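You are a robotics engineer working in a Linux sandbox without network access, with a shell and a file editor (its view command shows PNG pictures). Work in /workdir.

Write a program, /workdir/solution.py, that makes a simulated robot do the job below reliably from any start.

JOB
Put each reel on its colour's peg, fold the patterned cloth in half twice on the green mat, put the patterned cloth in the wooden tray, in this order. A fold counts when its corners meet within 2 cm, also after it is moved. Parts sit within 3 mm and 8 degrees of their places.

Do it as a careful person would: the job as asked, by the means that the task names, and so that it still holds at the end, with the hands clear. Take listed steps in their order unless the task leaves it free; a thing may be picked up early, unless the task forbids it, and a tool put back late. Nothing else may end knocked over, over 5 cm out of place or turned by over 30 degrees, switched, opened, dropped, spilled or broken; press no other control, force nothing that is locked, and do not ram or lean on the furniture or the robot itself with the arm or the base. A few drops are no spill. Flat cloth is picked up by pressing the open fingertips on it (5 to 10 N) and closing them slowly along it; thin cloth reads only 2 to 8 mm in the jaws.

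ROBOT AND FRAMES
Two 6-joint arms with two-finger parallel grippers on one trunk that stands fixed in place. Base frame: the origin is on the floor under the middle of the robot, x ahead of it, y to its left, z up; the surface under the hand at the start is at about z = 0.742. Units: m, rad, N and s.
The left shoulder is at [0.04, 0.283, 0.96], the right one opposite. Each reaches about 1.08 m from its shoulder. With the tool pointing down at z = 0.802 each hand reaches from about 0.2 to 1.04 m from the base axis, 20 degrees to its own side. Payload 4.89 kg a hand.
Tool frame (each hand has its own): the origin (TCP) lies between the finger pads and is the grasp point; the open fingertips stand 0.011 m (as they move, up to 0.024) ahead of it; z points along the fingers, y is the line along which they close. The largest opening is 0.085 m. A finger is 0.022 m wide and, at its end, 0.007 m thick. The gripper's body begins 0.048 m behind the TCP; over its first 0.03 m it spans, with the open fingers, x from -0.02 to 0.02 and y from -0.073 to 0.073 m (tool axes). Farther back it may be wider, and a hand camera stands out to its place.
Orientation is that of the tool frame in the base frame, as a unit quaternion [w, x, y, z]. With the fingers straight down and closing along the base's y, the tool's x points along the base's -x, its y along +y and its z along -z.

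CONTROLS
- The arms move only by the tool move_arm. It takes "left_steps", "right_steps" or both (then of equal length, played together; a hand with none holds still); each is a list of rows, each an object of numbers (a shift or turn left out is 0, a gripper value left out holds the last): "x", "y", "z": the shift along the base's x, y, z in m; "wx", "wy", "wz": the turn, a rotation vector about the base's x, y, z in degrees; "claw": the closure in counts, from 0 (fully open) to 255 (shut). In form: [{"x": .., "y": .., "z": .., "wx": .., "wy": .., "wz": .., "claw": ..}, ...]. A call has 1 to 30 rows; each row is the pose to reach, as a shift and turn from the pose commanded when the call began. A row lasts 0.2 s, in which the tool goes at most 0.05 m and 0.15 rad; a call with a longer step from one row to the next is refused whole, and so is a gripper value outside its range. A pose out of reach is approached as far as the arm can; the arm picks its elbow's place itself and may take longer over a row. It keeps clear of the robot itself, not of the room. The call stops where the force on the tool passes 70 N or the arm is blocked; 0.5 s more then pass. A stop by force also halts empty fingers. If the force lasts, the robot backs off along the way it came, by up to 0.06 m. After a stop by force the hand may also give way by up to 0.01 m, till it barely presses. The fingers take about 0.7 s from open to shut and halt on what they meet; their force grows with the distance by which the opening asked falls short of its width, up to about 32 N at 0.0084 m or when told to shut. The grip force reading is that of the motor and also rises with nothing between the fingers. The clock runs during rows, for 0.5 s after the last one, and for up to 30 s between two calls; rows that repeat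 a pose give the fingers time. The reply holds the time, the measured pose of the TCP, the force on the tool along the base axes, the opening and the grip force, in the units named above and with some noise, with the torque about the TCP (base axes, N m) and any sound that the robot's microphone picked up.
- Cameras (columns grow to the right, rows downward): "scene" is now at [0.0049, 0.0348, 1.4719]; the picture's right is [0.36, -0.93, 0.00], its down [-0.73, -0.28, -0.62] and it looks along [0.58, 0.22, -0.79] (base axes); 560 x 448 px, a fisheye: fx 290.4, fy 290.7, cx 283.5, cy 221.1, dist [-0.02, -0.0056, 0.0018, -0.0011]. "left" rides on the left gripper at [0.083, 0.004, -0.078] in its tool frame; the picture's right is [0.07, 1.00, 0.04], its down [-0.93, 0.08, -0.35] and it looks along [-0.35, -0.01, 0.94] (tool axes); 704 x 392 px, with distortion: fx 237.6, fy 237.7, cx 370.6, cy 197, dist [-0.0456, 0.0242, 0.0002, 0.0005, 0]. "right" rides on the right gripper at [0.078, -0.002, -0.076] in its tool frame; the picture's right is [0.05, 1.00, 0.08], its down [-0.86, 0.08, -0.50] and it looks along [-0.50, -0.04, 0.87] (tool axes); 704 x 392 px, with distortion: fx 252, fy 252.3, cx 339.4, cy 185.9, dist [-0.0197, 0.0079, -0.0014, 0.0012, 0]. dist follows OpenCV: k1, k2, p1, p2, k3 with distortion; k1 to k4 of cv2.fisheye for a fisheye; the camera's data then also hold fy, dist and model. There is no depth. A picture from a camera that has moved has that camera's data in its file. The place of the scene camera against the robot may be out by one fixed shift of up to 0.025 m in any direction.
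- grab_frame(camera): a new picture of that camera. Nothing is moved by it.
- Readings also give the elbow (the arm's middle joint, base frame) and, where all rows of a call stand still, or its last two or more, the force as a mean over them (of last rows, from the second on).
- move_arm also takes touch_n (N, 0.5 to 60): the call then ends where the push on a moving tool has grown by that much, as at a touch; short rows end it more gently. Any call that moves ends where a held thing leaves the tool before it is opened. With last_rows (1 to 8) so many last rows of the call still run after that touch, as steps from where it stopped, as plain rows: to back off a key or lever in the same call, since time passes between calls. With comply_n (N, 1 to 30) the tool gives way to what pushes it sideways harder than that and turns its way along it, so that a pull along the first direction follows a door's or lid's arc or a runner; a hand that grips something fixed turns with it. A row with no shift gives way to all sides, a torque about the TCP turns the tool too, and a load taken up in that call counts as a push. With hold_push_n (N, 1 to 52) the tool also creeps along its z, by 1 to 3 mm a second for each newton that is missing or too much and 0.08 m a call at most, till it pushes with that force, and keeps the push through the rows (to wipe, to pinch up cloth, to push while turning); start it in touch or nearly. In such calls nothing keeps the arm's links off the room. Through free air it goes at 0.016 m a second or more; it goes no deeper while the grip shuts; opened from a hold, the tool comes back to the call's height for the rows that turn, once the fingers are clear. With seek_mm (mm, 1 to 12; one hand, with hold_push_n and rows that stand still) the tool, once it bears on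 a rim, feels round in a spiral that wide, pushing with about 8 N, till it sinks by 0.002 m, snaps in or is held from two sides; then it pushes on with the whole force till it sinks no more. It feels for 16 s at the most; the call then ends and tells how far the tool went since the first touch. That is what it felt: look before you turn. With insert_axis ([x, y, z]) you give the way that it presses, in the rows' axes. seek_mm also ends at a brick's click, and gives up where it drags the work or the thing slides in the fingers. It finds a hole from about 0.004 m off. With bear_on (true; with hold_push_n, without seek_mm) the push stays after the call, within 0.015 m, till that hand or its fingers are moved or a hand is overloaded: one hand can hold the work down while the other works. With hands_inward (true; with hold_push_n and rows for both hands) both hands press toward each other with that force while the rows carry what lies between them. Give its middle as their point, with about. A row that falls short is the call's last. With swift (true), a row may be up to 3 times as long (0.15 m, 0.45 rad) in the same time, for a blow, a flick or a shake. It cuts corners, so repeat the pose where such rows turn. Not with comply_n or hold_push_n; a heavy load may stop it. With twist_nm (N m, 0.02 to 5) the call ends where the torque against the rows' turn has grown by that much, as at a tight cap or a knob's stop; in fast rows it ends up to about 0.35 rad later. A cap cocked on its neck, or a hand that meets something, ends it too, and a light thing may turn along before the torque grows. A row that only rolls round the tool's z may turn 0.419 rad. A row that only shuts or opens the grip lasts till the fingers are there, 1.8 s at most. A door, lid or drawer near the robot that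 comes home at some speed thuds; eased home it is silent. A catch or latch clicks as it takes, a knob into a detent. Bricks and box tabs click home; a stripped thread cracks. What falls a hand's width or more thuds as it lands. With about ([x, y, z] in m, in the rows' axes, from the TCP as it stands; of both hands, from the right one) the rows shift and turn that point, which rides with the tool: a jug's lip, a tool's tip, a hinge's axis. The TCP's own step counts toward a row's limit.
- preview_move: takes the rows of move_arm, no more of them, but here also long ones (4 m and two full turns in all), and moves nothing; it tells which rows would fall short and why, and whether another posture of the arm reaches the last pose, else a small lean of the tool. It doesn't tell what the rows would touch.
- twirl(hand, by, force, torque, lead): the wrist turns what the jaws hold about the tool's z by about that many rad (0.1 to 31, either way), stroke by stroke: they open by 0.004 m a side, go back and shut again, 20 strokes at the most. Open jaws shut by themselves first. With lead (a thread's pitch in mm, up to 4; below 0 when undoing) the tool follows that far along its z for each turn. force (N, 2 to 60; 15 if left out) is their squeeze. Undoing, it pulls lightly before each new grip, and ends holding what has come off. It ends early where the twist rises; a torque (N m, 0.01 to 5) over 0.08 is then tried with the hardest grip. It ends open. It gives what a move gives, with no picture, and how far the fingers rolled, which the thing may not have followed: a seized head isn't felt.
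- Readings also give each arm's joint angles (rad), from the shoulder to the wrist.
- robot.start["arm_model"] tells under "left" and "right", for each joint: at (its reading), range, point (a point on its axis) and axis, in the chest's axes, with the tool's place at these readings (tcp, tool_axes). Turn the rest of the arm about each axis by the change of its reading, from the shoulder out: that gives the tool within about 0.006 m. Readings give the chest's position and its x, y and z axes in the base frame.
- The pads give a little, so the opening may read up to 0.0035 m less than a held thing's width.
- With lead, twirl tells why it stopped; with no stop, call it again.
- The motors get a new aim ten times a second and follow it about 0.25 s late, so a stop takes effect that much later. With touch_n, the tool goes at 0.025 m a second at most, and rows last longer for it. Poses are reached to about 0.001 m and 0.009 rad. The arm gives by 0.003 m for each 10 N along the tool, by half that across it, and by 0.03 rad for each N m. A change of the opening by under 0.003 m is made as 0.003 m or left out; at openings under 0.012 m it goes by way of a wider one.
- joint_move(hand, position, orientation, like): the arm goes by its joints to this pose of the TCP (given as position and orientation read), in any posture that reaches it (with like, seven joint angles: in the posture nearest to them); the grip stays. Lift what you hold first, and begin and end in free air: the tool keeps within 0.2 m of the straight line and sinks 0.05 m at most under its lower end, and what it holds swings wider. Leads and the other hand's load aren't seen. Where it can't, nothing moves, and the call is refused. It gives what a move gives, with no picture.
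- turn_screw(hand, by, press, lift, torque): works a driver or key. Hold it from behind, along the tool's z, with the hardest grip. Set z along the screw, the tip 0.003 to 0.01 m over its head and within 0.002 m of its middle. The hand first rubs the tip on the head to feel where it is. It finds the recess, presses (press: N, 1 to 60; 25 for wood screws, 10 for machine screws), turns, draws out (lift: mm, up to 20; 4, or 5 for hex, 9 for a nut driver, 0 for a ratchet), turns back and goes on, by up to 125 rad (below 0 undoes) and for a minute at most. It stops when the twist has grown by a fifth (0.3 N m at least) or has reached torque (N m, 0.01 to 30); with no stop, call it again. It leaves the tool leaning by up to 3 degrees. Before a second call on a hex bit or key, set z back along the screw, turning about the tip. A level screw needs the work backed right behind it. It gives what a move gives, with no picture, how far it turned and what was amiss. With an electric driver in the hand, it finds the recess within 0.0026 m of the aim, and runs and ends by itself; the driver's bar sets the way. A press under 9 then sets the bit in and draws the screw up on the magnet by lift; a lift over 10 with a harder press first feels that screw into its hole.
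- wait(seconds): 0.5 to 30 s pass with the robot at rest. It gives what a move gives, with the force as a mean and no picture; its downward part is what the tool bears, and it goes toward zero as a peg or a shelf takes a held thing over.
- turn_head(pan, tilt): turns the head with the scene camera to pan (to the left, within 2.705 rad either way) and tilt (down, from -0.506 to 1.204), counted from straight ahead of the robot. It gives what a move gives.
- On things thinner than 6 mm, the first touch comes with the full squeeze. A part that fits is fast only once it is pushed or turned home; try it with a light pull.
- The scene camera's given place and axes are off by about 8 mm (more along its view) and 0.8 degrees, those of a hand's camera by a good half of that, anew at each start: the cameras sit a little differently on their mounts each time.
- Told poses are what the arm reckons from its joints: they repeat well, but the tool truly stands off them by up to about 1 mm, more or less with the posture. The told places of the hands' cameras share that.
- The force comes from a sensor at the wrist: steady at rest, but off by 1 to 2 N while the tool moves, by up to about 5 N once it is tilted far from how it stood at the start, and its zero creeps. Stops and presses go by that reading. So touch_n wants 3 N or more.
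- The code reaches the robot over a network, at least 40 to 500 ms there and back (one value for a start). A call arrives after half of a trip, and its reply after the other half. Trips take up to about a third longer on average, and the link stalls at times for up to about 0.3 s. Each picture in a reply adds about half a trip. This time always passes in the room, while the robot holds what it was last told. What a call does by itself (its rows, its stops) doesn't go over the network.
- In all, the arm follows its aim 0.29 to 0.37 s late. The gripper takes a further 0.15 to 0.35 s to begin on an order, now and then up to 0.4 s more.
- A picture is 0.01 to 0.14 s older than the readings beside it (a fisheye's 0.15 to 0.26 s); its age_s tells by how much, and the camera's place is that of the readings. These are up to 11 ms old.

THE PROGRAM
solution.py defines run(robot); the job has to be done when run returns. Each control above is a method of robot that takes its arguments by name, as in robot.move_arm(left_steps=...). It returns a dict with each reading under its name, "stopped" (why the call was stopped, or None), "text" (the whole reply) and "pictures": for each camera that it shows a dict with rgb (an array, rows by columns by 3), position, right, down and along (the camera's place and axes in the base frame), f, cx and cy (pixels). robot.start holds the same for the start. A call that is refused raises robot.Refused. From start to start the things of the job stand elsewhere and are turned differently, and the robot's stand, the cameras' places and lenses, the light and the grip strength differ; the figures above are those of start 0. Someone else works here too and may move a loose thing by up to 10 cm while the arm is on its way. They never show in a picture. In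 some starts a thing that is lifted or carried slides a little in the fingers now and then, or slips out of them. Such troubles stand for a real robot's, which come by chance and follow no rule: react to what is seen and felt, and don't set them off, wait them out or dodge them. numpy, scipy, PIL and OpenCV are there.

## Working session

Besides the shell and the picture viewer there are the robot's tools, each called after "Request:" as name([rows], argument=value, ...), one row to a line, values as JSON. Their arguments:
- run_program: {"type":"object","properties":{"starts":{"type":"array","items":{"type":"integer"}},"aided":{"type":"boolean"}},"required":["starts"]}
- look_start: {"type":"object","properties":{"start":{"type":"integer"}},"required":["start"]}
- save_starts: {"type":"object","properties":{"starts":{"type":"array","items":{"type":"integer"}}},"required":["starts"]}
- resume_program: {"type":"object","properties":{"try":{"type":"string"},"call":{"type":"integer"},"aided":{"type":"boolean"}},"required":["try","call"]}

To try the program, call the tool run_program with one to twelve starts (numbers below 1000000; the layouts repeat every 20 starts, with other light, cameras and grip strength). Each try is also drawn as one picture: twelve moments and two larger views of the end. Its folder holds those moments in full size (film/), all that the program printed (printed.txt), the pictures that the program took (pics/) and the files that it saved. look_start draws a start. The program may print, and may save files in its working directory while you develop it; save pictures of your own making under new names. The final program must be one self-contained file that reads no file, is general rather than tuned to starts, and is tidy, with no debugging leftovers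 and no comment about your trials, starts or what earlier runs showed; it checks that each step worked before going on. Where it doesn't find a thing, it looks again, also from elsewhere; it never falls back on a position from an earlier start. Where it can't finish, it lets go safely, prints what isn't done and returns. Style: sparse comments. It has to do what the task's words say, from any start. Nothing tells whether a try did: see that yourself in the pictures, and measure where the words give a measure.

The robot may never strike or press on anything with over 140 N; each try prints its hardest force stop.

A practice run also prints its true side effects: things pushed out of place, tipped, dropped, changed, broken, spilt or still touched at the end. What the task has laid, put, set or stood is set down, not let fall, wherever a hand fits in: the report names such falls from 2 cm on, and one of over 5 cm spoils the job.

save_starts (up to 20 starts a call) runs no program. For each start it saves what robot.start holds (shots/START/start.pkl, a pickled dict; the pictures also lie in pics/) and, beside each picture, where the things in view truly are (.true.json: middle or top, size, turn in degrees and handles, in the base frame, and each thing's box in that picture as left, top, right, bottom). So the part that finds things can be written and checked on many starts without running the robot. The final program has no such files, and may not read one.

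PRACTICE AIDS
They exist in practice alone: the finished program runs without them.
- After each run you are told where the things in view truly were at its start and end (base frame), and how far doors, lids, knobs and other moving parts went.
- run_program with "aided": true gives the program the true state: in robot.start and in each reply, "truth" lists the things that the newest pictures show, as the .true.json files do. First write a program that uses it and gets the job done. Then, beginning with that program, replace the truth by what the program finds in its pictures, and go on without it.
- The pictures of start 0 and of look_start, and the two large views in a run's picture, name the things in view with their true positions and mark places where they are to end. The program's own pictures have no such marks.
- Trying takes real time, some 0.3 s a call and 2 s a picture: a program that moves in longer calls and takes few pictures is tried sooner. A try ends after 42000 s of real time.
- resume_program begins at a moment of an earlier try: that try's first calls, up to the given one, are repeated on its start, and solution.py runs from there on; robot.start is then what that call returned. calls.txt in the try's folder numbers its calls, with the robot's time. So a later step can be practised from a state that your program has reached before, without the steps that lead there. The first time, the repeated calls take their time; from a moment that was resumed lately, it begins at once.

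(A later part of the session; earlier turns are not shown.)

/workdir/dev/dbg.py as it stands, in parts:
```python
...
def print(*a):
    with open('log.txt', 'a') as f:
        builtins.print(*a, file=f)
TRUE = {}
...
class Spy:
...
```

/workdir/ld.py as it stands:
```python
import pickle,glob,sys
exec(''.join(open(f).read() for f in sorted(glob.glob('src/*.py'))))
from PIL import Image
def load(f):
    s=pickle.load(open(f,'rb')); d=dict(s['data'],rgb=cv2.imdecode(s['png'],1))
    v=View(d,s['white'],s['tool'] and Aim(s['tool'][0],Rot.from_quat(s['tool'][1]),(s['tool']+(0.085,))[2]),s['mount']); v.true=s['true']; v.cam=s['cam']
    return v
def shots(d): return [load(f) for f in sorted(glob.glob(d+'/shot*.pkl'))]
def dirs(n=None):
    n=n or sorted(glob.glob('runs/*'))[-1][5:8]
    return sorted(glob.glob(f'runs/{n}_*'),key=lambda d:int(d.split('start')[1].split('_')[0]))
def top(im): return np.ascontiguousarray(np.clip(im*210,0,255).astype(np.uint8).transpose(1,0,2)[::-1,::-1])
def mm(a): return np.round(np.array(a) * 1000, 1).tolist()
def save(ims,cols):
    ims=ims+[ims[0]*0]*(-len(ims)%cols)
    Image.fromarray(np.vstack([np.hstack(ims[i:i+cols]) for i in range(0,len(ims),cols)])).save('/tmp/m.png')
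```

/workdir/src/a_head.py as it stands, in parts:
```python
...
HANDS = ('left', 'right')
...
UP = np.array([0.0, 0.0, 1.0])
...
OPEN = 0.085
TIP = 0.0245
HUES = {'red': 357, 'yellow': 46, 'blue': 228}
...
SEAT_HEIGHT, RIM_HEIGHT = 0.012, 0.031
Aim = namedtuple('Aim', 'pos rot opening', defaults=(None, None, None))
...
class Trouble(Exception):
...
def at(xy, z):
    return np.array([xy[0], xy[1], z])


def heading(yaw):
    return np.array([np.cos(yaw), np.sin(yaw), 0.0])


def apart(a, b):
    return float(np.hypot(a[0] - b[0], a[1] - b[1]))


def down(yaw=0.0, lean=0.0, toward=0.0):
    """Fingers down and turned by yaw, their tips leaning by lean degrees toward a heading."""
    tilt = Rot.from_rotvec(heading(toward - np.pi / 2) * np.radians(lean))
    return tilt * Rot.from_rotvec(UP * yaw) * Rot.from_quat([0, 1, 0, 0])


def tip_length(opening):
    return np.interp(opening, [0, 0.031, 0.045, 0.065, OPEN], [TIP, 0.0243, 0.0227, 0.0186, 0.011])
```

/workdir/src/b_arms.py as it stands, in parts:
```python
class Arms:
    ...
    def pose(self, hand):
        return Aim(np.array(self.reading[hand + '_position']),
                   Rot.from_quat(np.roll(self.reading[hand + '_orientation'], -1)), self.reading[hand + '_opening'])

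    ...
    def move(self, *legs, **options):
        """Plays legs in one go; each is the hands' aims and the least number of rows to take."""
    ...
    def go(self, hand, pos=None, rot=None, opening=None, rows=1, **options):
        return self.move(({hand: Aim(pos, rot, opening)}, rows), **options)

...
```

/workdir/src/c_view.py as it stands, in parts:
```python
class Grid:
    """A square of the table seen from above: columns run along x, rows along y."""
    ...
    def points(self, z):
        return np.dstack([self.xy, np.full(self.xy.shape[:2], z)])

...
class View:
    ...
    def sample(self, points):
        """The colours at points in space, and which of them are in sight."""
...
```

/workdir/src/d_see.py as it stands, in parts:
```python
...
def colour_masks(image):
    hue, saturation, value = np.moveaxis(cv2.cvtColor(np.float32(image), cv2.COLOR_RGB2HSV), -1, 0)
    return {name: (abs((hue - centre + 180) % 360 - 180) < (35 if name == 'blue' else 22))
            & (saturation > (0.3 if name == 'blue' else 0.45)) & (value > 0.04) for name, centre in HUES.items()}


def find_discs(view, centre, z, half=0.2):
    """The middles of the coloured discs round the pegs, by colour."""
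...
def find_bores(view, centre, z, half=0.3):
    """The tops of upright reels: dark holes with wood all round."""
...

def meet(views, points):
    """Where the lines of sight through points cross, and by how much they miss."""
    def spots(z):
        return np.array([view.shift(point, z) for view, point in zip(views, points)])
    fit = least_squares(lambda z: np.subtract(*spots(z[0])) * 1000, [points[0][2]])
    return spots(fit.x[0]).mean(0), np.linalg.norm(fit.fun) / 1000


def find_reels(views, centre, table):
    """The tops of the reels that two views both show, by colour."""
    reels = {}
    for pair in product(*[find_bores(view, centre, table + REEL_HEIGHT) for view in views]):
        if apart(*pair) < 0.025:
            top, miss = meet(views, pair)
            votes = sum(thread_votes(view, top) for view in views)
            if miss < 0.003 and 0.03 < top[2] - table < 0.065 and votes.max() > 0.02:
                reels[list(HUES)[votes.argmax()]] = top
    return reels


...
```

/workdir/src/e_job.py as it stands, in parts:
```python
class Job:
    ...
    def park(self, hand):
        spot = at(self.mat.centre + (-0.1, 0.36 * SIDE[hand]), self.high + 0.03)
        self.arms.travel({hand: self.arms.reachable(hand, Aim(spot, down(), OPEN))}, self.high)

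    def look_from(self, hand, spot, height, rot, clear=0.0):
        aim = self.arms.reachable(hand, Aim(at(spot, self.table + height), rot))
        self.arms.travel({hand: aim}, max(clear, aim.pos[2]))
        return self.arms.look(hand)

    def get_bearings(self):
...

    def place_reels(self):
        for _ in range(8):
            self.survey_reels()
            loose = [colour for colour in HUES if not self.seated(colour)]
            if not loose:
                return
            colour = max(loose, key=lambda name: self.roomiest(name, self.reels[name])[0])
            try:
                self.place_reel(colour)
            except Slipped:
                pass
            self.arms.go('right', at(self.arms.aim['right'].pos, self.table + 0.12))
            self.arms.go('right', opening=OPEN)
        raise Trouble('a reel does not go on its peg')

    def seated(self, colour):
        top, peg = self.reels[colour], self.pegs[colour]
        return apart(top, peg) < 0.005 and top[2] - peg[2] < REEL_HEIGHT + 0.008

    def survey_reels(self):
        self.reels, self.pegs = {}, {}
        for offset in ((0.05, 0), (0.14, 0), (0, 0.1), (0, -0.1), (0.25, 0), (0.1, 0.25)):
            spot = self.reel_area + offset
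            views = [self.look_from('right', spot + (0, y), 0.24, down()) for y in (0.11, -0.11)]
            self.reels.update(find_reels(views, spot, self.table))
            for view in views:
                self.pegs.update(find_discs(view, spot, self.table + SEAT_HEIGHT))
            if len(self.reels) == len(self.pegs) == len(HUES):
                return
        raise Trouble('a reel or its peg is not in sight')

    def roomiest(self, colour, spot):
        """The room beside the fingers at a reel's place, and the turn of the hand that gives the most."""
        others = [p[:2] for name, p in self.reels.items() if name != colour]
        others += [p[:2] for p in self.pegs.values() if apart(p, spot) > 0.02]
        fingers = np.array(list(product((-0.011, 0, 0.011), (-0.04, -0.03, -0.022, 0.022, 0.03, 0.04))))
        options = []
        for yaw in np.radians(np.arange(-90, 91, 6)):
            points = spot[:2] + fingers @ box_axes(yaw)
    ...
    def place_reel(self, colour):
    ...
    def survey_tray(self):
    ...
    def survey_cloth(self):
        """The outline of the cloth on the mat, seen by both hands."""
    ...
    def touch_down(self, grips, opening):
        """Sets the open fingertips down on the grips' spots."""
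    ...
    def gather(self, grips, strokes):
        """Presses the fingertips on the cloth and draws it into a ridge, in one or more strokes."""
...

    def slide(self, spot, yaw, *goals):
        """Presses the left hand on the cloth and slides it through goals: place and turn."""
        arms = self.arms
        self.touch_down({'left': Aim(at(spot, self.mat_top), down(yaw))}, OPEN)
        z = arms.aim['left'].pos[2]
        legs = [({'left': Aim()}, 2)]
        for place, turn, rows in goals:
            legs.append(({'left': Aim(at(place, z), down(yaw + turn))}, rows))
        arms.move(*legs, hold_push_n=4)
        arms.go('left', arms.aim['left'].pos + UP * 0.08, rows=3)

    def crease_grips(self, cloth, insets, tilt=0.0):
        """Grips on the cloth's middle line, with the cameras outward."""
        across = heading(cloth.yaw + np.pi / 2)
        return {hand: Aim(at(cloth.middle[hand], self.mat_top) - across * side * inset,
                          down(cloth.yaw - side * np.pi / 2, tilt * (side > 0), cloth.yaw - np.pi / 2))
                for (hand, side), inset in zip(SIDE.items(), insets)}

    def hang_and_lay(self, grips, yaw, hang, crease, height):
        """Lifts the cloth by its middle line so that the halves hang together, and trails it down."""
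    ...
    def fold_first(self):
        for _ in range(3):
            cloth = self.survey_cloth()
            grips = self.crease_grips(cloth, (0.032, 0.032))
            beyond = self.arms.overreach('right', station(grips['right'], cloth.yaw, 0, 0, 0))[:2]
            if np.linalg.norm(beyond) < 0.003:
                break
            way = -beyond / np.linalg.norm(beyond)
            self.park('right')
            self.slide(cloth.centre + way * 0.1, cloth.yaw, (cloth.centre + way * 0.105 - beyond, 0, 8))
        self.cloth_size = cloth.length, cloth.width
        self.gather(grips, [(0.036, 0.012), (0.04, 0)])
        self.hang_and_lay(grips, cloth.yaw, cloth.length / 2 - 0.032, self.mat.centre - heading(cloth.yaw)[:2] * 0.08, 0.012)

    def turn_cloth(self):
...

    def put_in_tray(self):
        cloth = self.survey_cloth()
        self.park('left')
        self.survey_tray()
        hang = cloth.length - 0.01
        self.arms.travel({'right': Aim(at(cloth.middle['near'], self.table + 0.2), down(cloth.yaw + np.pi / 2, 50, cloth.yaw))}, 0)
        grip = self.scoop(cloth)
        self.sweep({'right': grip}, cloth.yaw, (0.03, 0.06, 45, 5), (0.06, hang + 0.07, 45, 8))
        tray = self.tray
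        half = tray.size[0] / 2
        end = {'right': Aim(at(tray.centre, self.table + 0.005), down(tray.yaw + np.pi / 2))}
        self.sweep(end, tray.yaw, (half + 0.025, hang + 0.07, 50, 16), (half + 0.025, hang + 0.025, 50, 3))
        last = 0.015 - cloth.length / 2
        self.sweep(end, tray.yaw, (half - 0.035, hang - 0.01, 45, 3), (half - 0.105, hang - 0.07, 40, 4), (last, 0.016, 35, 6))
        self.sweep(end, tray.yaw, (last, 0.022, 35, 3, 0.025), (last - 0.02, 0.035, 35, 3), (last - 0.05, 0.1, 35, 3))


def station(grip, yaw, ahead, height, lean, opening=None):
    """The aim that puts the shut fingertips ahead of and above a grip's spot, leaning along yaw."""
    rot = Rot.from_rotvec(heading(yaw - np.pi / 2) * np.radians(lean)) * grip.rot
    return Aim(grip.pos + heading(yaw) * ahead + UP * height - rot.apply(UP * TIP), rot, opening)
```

View /tmp/m.png

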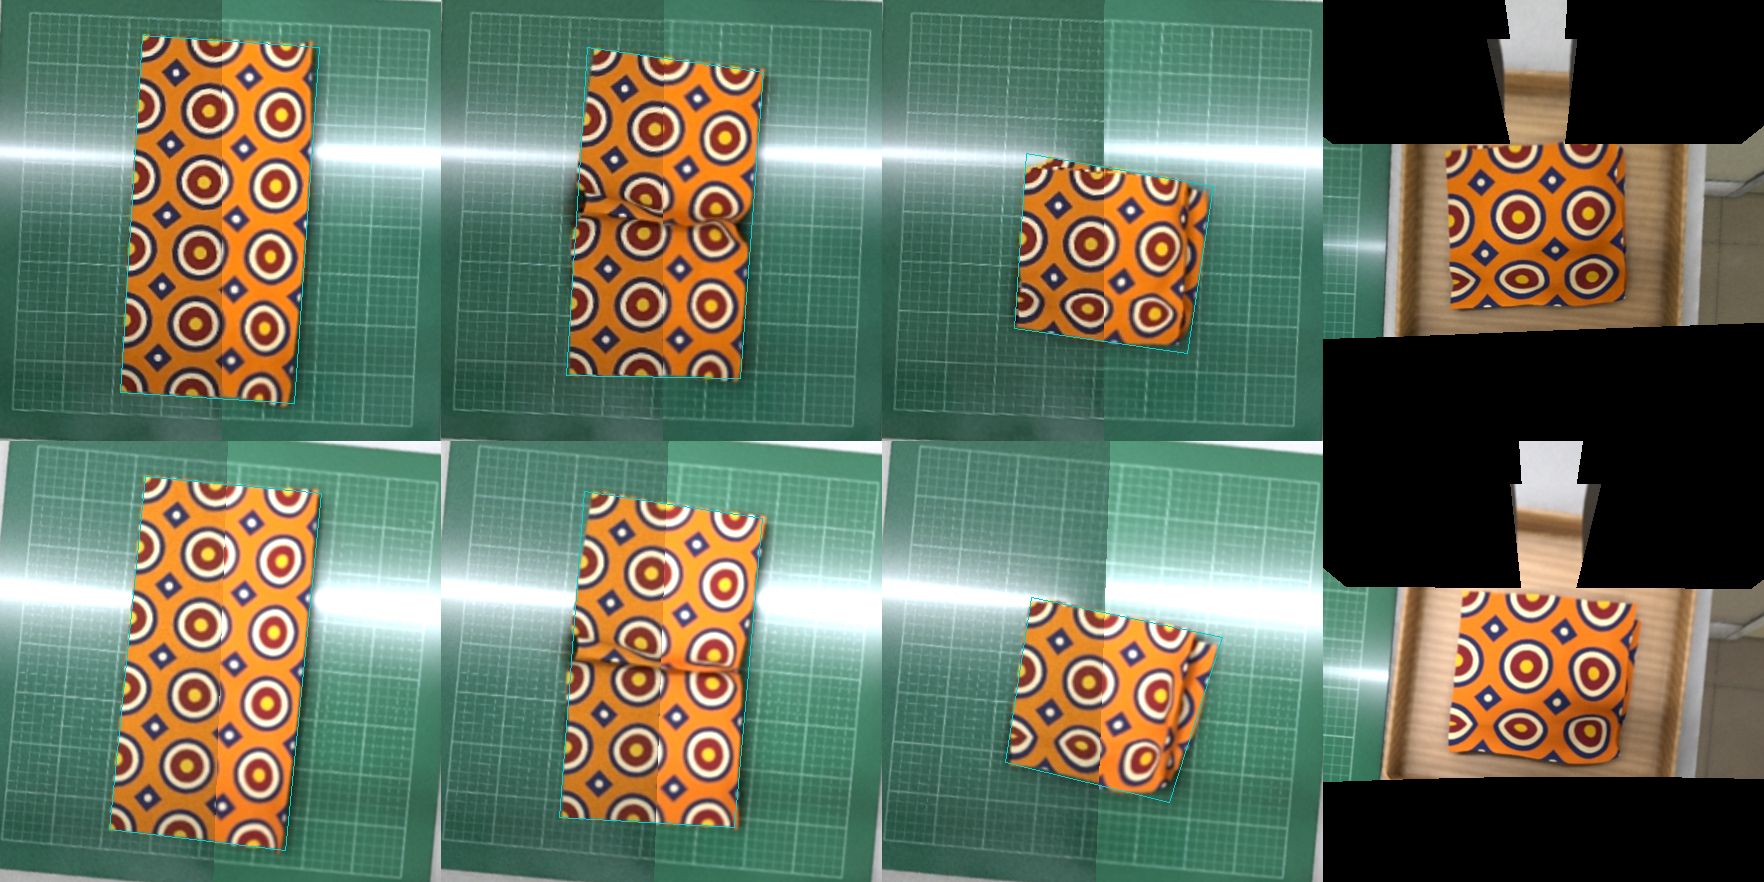

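```bash
cd /workdir && cat > t6.py <<'EOF'
from ld import *
ims=[]
for s,in zip((0,8,14)):
    V=[v for v in shots(f'runs/022_start{s}')[13:] if v.cam=='right']
    T=V[0].true; z=T['reel holder']['foot_top_z'][0]; c=np.array(T['reel holder']['centre'])
    V=[v for v in V if abs(v.tool.pos[2]-z-0.24)<0.01]
    print(s,len(V))
    for k in range(0,min(len(V),12),2):
        print('  ',list(find_reels(V[k:k+2],c,z)),[len(find_bores(v,c,z+0.042)) for v in V[k:k+2]],[list(find_discs(v,c,z+0.012)) for v in V[k:k+2]])
    for v in V[2:8]: ims.append(top(v.sample(Grid(c+(0.04,0,0),0.15,0.001).points(z+0.042))[0])[60:260])
save(ims,6)
EOF
python3 t6.py; cat runs/022_start1/printed.txt | head
```

```text
0 20
   ['blue', 'yellow', 'red'] [3, 3] [['red', 'yellow', 'blue'], ['red', 'yellow', 'blue']]
   ['blue', 'yellow', 'red'] [3, 3] [['red', 'blue'], ['red', 'blue']]
   ['red', 'blue'] [2, 2] [['yellow'], []]
   ['blue', 'yellow', 'red'] [3, 3] [['red', 'yellow', 'blue'], ['red', 'blue']]
   ['blue', 'red', 'yellow'] [3, 3] [['blue'], ['blue']]
   ['blue'] [1, 1] [[], []]
8 44
   ['yellow', 'blue', 'red'] [3, 3] [['red', 'yellow', 'blue'], ['red', 'yellow', 'blue']]
   ['blue', 'red', 'yellow'] [3, 3] [['yellow', 'blue'], ['yellow', 'blue']]
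   ['blue', 'yellow'] [2, 2] [[], []]
   ['blue', 'yellow', 'red'] [3, 3] [['red', 'yellow', 'blue'], ['yellow', 'blue']]
   ['blue', 'red', 'yellow'] [3, 3] [['yellow'], ['yellow']]
   ['yellow'] [1, 1] [[], []]
14 16
   ['blue', 'yellow', 'red'] [3, 3] [['red', 'yellow', 'blue'], ['red', 'yellow', 'blue']]
   ['yellow', 'blue', 'red'] [3, 3] [['red', 'yellow', 'blue'], ['red', 'yellow', 'blue']]
   ['red', 'yellow', 'blue'] [3, 3] [['yellow', 'blue'], ['yellow', 'blue']]
   ['yellow', 'blue'] [2, 2] [[], []]
   ['red', 'blue'] [2, 3] [['red', 'yellow', 'blue'], ['yellow', 'blue']]
   ['red', 'blue', 'yellow'] [3, 3] [['yellow', 'blue'], ['yellow', 'blue']]
```

View /tmp/m.png

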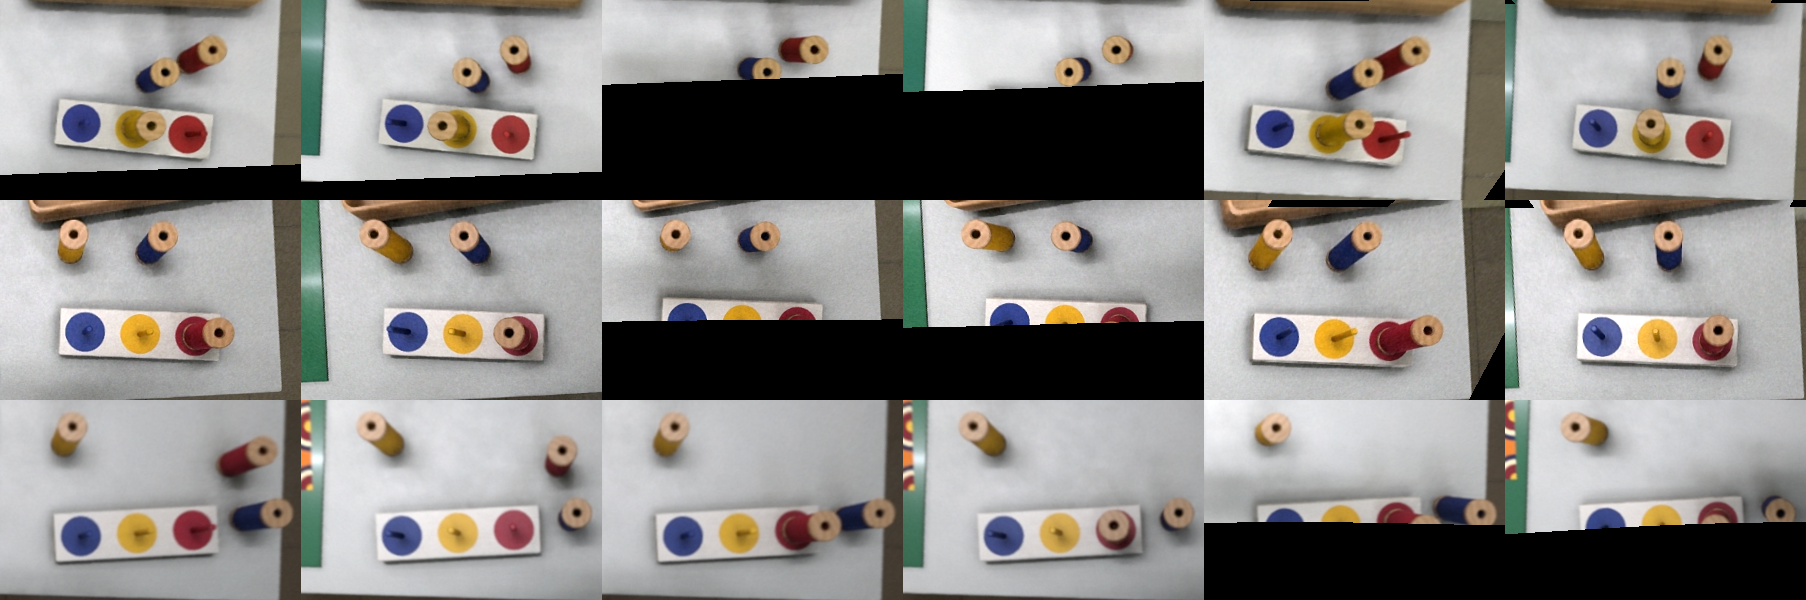

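```bash
cd /workdir && cat > ed.py <<'EOF'
import re
def sub(f,a,b):
    s=open(f).read(); assert s.count(a)==1,(f,a,s.count(a)); open(f,'w').write(s.replace(a,b))
def put(f,name,text):
    """replace the function or method `name` by text"""
    s=open(f).read(); m=re.search(r'^( *)def '+name+r'\(',s,re.M); ind=m.group(1)
    e=re.compile(r'\n\n+(?= {0,%d}\S)'%len(ind)).search(s,m.end())
    open(f,'w').write(s[:m.start()]+text.strip('\n')+(s[e.start():] if e else '\n\n'))
J='src/e_job.py'; S='src/d_see.py'; A='src/b_arms.py'; V='src/c_view.py'; Hd='src/a_head.py'
EOF
python3 - <<'EOF'
from ed import *
sub(S,"def meet(",'''def on_own_disc(view, colour, seat):
    """Whether the disc's colour shows round the foot of a reel, on the side toward the camera."""
    sight = view.eye - seat
    turns = np.arctan2(sight[1], sight[0]) + np.linspace(-1.4, 1.4, 15)
    return colour_masks(view.sample(np.array([[seat + heading(turn) * 0.0175 for turn in turns]]))[0])[colour].mean() > 0.6


def meet(''')
put(J,'place_reels','''
    def place_reels(self):
        for _ in range(8):
            loose = self.survey_reels()
            if not loose:
                return
            colour = max(loose, key=lambda name: self.roomiest(name, self.reels[name])[0])
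            try:
                self.place_reel(colour)
            except Slipped:
                pass
            self.arms.go('right', at(self.arms.aim['right'].pos, self.table + 0.12))
            self.arms.go('right', opening=OPEN)
        raise Trouble('a reel does not go on its peg')
''')
s=open(J).read(); i=s.index("    def seated("); j=s.index("    def survey_reels"); open(J,'w').write(s[:i]+s[j:])
put(J,'survey_reels','''
    def survey_reels(self):
        """Finds all reels and pegs, and gives the colours of the reels that are not seated yet."""
        self.reels, self.pegs = {}, {}
        seated, seat = set(), self.table + SEAT_HEIGHT
        for offset in ((0.05, 0), (0, 0.1), (0, -0.1), (0.15, 0), (0.27, 0), (0.1, 0.25)):
            spot = self.reel_area + offset
            views = [self.look_from('right', spot + (0, y), 0.24, down()) for y in (0.11, -0.11)]
            for view in views:
                self.pegs.update(find_discs(view, spot, seat))
            for colour, top in find_reels(views, spot, self.table).items():
                self.reels[colour] = top
                if top[2] > seat + 0.033 and any(on_own_disc(view, colour, at(top, seat)) for view in views):
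                    self.pegs[colour] = at(top, seat)
                    seated.add(colour)
            if len(self.reels) == len(self.pegs) == len(HUES):
                return [colour for colour in HUES if colour not in seated]
        raise Trouble('a reel or its peg is not in sight')
''')
put(J,'slide','''
    def slide(self, spot, yaw, *goals):
        """Presses the left hand on the cloth and slides it through goals: place, turn and rows."""
        arms = self.arms
        self.park('right')
        self.touch_down({'left': Aim(at(spot, self.mat_top), down(yaw - np.pi / 2))}, OPEN)
        z = arms.aim['left'].pos[2]
        legs = [({'left': Aim(at(place, z), down(yaw - np.pi / 2 + turn))}, rows) for place, turn, rows in goals]
        arms.move(({'left': Aim()}, 2), *legs, hold_push_n=4)
        arms.go('left', arms.aim['left'].pos + UP * 0.08, rows=3)
''')
sub(J,"            self.park('right')\n            self.slide(cloth.centre + way","            self.slide(cloth.centre + way")
sub(J,"        self.park('right')\n        goal =","        goal =")
put(J,'scoop','''
    def scoop(self, edge, yaw):
        """Slides the lower finger along the mat under the crease while the jaws shut."""
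        grips = {'right': Aim(at(edge, self.mat_top), down(yaw - np.pi / 2, 12, yaw - np.pi / 2))}
        sin, cos = np.sin(np.radians(50)), np.cos(np.radians(50))

        def lower_tip_at(ahead, height, opening, rows):
            short = TIP - tip_length(opening)
            return (ahead + opening / 2 * cos + short * sin, height + (opening / 2 + 0.009) * sin - short * cos,
                    50, rows, opening)

        self.sweep(grips, yaw, (-0.02, 0.2, 50, 1, 0.05), lower_tip_at(-0.02, 0.04, 0.05, 3))
        self.sweep(grips, yaw, lower_tip_at(-0.02, 0, 0.05, 4), lower_tip_at(0.021, 0, 0.05, 4),
                   lower_tip_at(0.029, 0, 0.03, 3), lower_tip_at(0.037, 0, 0.015, 3), lower_tip_at(0.045, 0, 0, 5))
        return grips
''')
put(J,'put_in_tray','''
    def put_in_tray(self):
        cloth = self.survey_cloth()
        length, yaw = cloth.length, self.tray.yaw + np.pi / 2
        axis = heading(yaw)[:2]
        ready = self.tray.centre + axis * ((self.mat.centre - self.tray.centre) @ axis)
        ready += (self.mat.centre - ready) * max(0, 1 - 0.08 / apart(ready, self.mat.centre))
        self.slide(cloth.centre, cloth.yaw, (ready, yaw - cloth.yaw, 20))
        cloth = self.survey_cloth()
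        self.park('left')
        self.survey_tray()
        grips = self.scoop(cloth.middle['right'], cloth.yaw + np.pi / 2)
        self.sweep(grips, cloth.yaw + np.pi / 2, (0.03, 0.03, 50, 3), (-0.02, 0.055, 50, 4))
        tray = self.tray
        yaw, half = tray.yaw + np.pi / 2, tray.size[1] / 2
        end = {'right': Aim(at(tray.centre, self.table + 0.005), down(tray.yaw, 12, tray.yaw))}
        last = 0.012 - length / 2
        self.sweep(end, yaw, (half + 0.02, 0.055, 50, 8), (0, 0.05, 50, 10))
        self.sweep(end, yaw, (last, 0.045, 40, 8), (last, 0.016, 35, 5))
        self.sweep(end, yaw, (last, 0.022, 35, 3, 0.025), (last - 0.02, 0.035, 35, 3), (last - 0.05, 0.1, 35, 3))
''')
sub(J,"        self.cloth_size = cloth.length, cloth.width\n","""        self.cloth_size = cloth.length, cloth.width
        grips = {hand: Aim(grip.pos + heading(cloth.yaw) * 0.002, grip.rot) for hand, grip in grips.items()}
""")
sub('dev/dbg.py',"            return r\n","""            if 'out of reach' in r['text']: print('   REACH', [l[:260] for l in r['text'].split('\\n') if 'out of reach' in l], r['left_joint angles'], r['right_joint angles'])
            return r
""")
EOF
cat > dev/trace.py <<'EOF'

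LAY = [[0.6133, 0.2043], [0.6976, 0.362], [0.6082, 0.0954], [0.5853, 0.188], [0.6611, 0.2605], [0.6413, 0.0881], [0.554, 0.0851], [0.5373, 0.1594], [0.5519, 0.0979], [0.6381, 0.1058], [0.5245, 0.197], [0.5601, 0.0233], [0.5527, 0.0938], [0.5989, 0.1041], [0.5558, 0.0738], [0.6462, 0.0249], [0.6768, 0.3335], [0.6024, 0.0502], [0.5235, 0.2016], [0.5595, 0.0319]]
def layout(robot):
    return int(np.argmin(np.linalg.norm(np.array(LAY) - robot.start['left_position'][:2], axis=1)))
def ints(a): return ','.join(str(int(round(x * 1000))) for x in a)
def gap():
    if not TRUE: return ''
    c = TRUE['patterned cloth']; C = np.array(c['own_corners']); m = 1000 * max(np.linalg.norm(p - q) for p in C for q in C)
    if m > 450: return 'flat'
    if m > 250: return 'f1 %s %s' % (ints((C[0] - C[3])[:2]), ints((C[1] - C[2])[:2]))
    top = 1000 * (c['top_z'] - TRUE['green mat']['top'][2])
    return '[%s] MAX %d top %d' % (' '.join(ints((C[k] - C[1])[:2 + (top > 100)]) for k in (0, 3, 2)), m, top)
def after(name, say):
    f = getattr(Job, name)
    def g(self, *a, **k):
        r = f(self, *a, **k)
        try: print(name[-6:], say(self, r, *a))
        except KeyError as e: print(name, 'no', e)
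        return r
    setattr(Job, name, g)
ops = lambda s: '%.1f/%.1f' % tuple(1000 * s.arms.pose(h).opening for h in HANDS)
after('thread_on', lambda s, r, home: '%s %s' % (r, ints(s.arms.pose('right').pos - home)))
after('survey_cloth', lambda s, r, *a: '%s %.2f %s' % (ints(np.linalg.norm(r.corners - np.roll(r.corners, 1, 0), axis=1)), r.filled, gap()))
after('gather', lambda s, r, *a: ops(s) + ' ' + gap())
after('scoop', lambda s, r, *a: ops(s) + ' F%s ' % s.arms.reading['right_wrist_force'][2] + gap())
_sweep = Job.sweep
def sweep(self, grips, yaw, *st):
    _sweep(self, grips, yaw, *st)
    if 'MAX' in gap() and (st[-1][0] == 0.29 or st[-1][1] in (0.014, 0.016)): print('  at', ints(st[-1][:2]), gap())
Job.sweep = sweep
EOF
cat > dev/f3.py <<'EOF'

def fold_second(self, seed_in, right_in, w):
    arms = self.arms
    cloth = self.survey_cloth()
    seed = self.crease_grips(cloth, (0.025, seed_in))['right']
    self.gather({'right': seed}, [(0.036, 0.012), (0.04, 0.012)])
    pos = arms.pose('right').pos
    arms.move(({'right': Aim(pos + UP * 0.006)}, 2), ({'right': Aim(opening=0.04)}, 1), ({'right': Aim(pos + UP * 0.05)}, 1))
    c2 = self.survey_cloth()
    grips = self.crease_grips(c2, (0.025, right_in), 8 if right_in > 0.03 else 0)
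    self.gather(grips, [(w, 0)])
    self.hang_and_lay(grips, c2.yaw, (c2.length - w) / 2 + 0.002, cloth.centre - heading(cloth.yaw)[:2] * 0.08, 0.014)

def run(robot):
    job = Job(Spy(robot)); k = layout(robot) % 4
    var = [(0.045, 0.045, 0.055), (0.02, 0.02, 0.05), (0.045, 0.018, 0.05), (0.045, 0.032, 0.045)][k]; print('VAR', var)
    try:
        job.get_bearings(); job.survey_tray()
        job.fold_first(); job.turn_cloth(); fold_second(job, *var); job.put_in_tray()
        job.look_from('right', job.tray.centre, 0.28, down()); print('END', gap())
    except Exception:
        import traceback; print([l.strip()[:70] for l in traceback.format_exc().split('\n') if l.strip()[:1] not in '~^F'][-5:])
EOF
cat src/*.py dev/dbg.py dev/trace.py dev/f3.py > solution.py; python3 -m py_compile solution.py
cat > logs.sh <<'EOF'
n=${2:-$(ls runs | tail -1 | cut -d_ -f1)}
for d in $(ls -dv runs/${n}_*); do echo -n "== ${d#runs/}: "; cat $d/log.txt | eval ${1:-cat} | tr '\n' '|' | sed 's/_cloth //g'; echo; done
EOF
```

```text
(no output)
```

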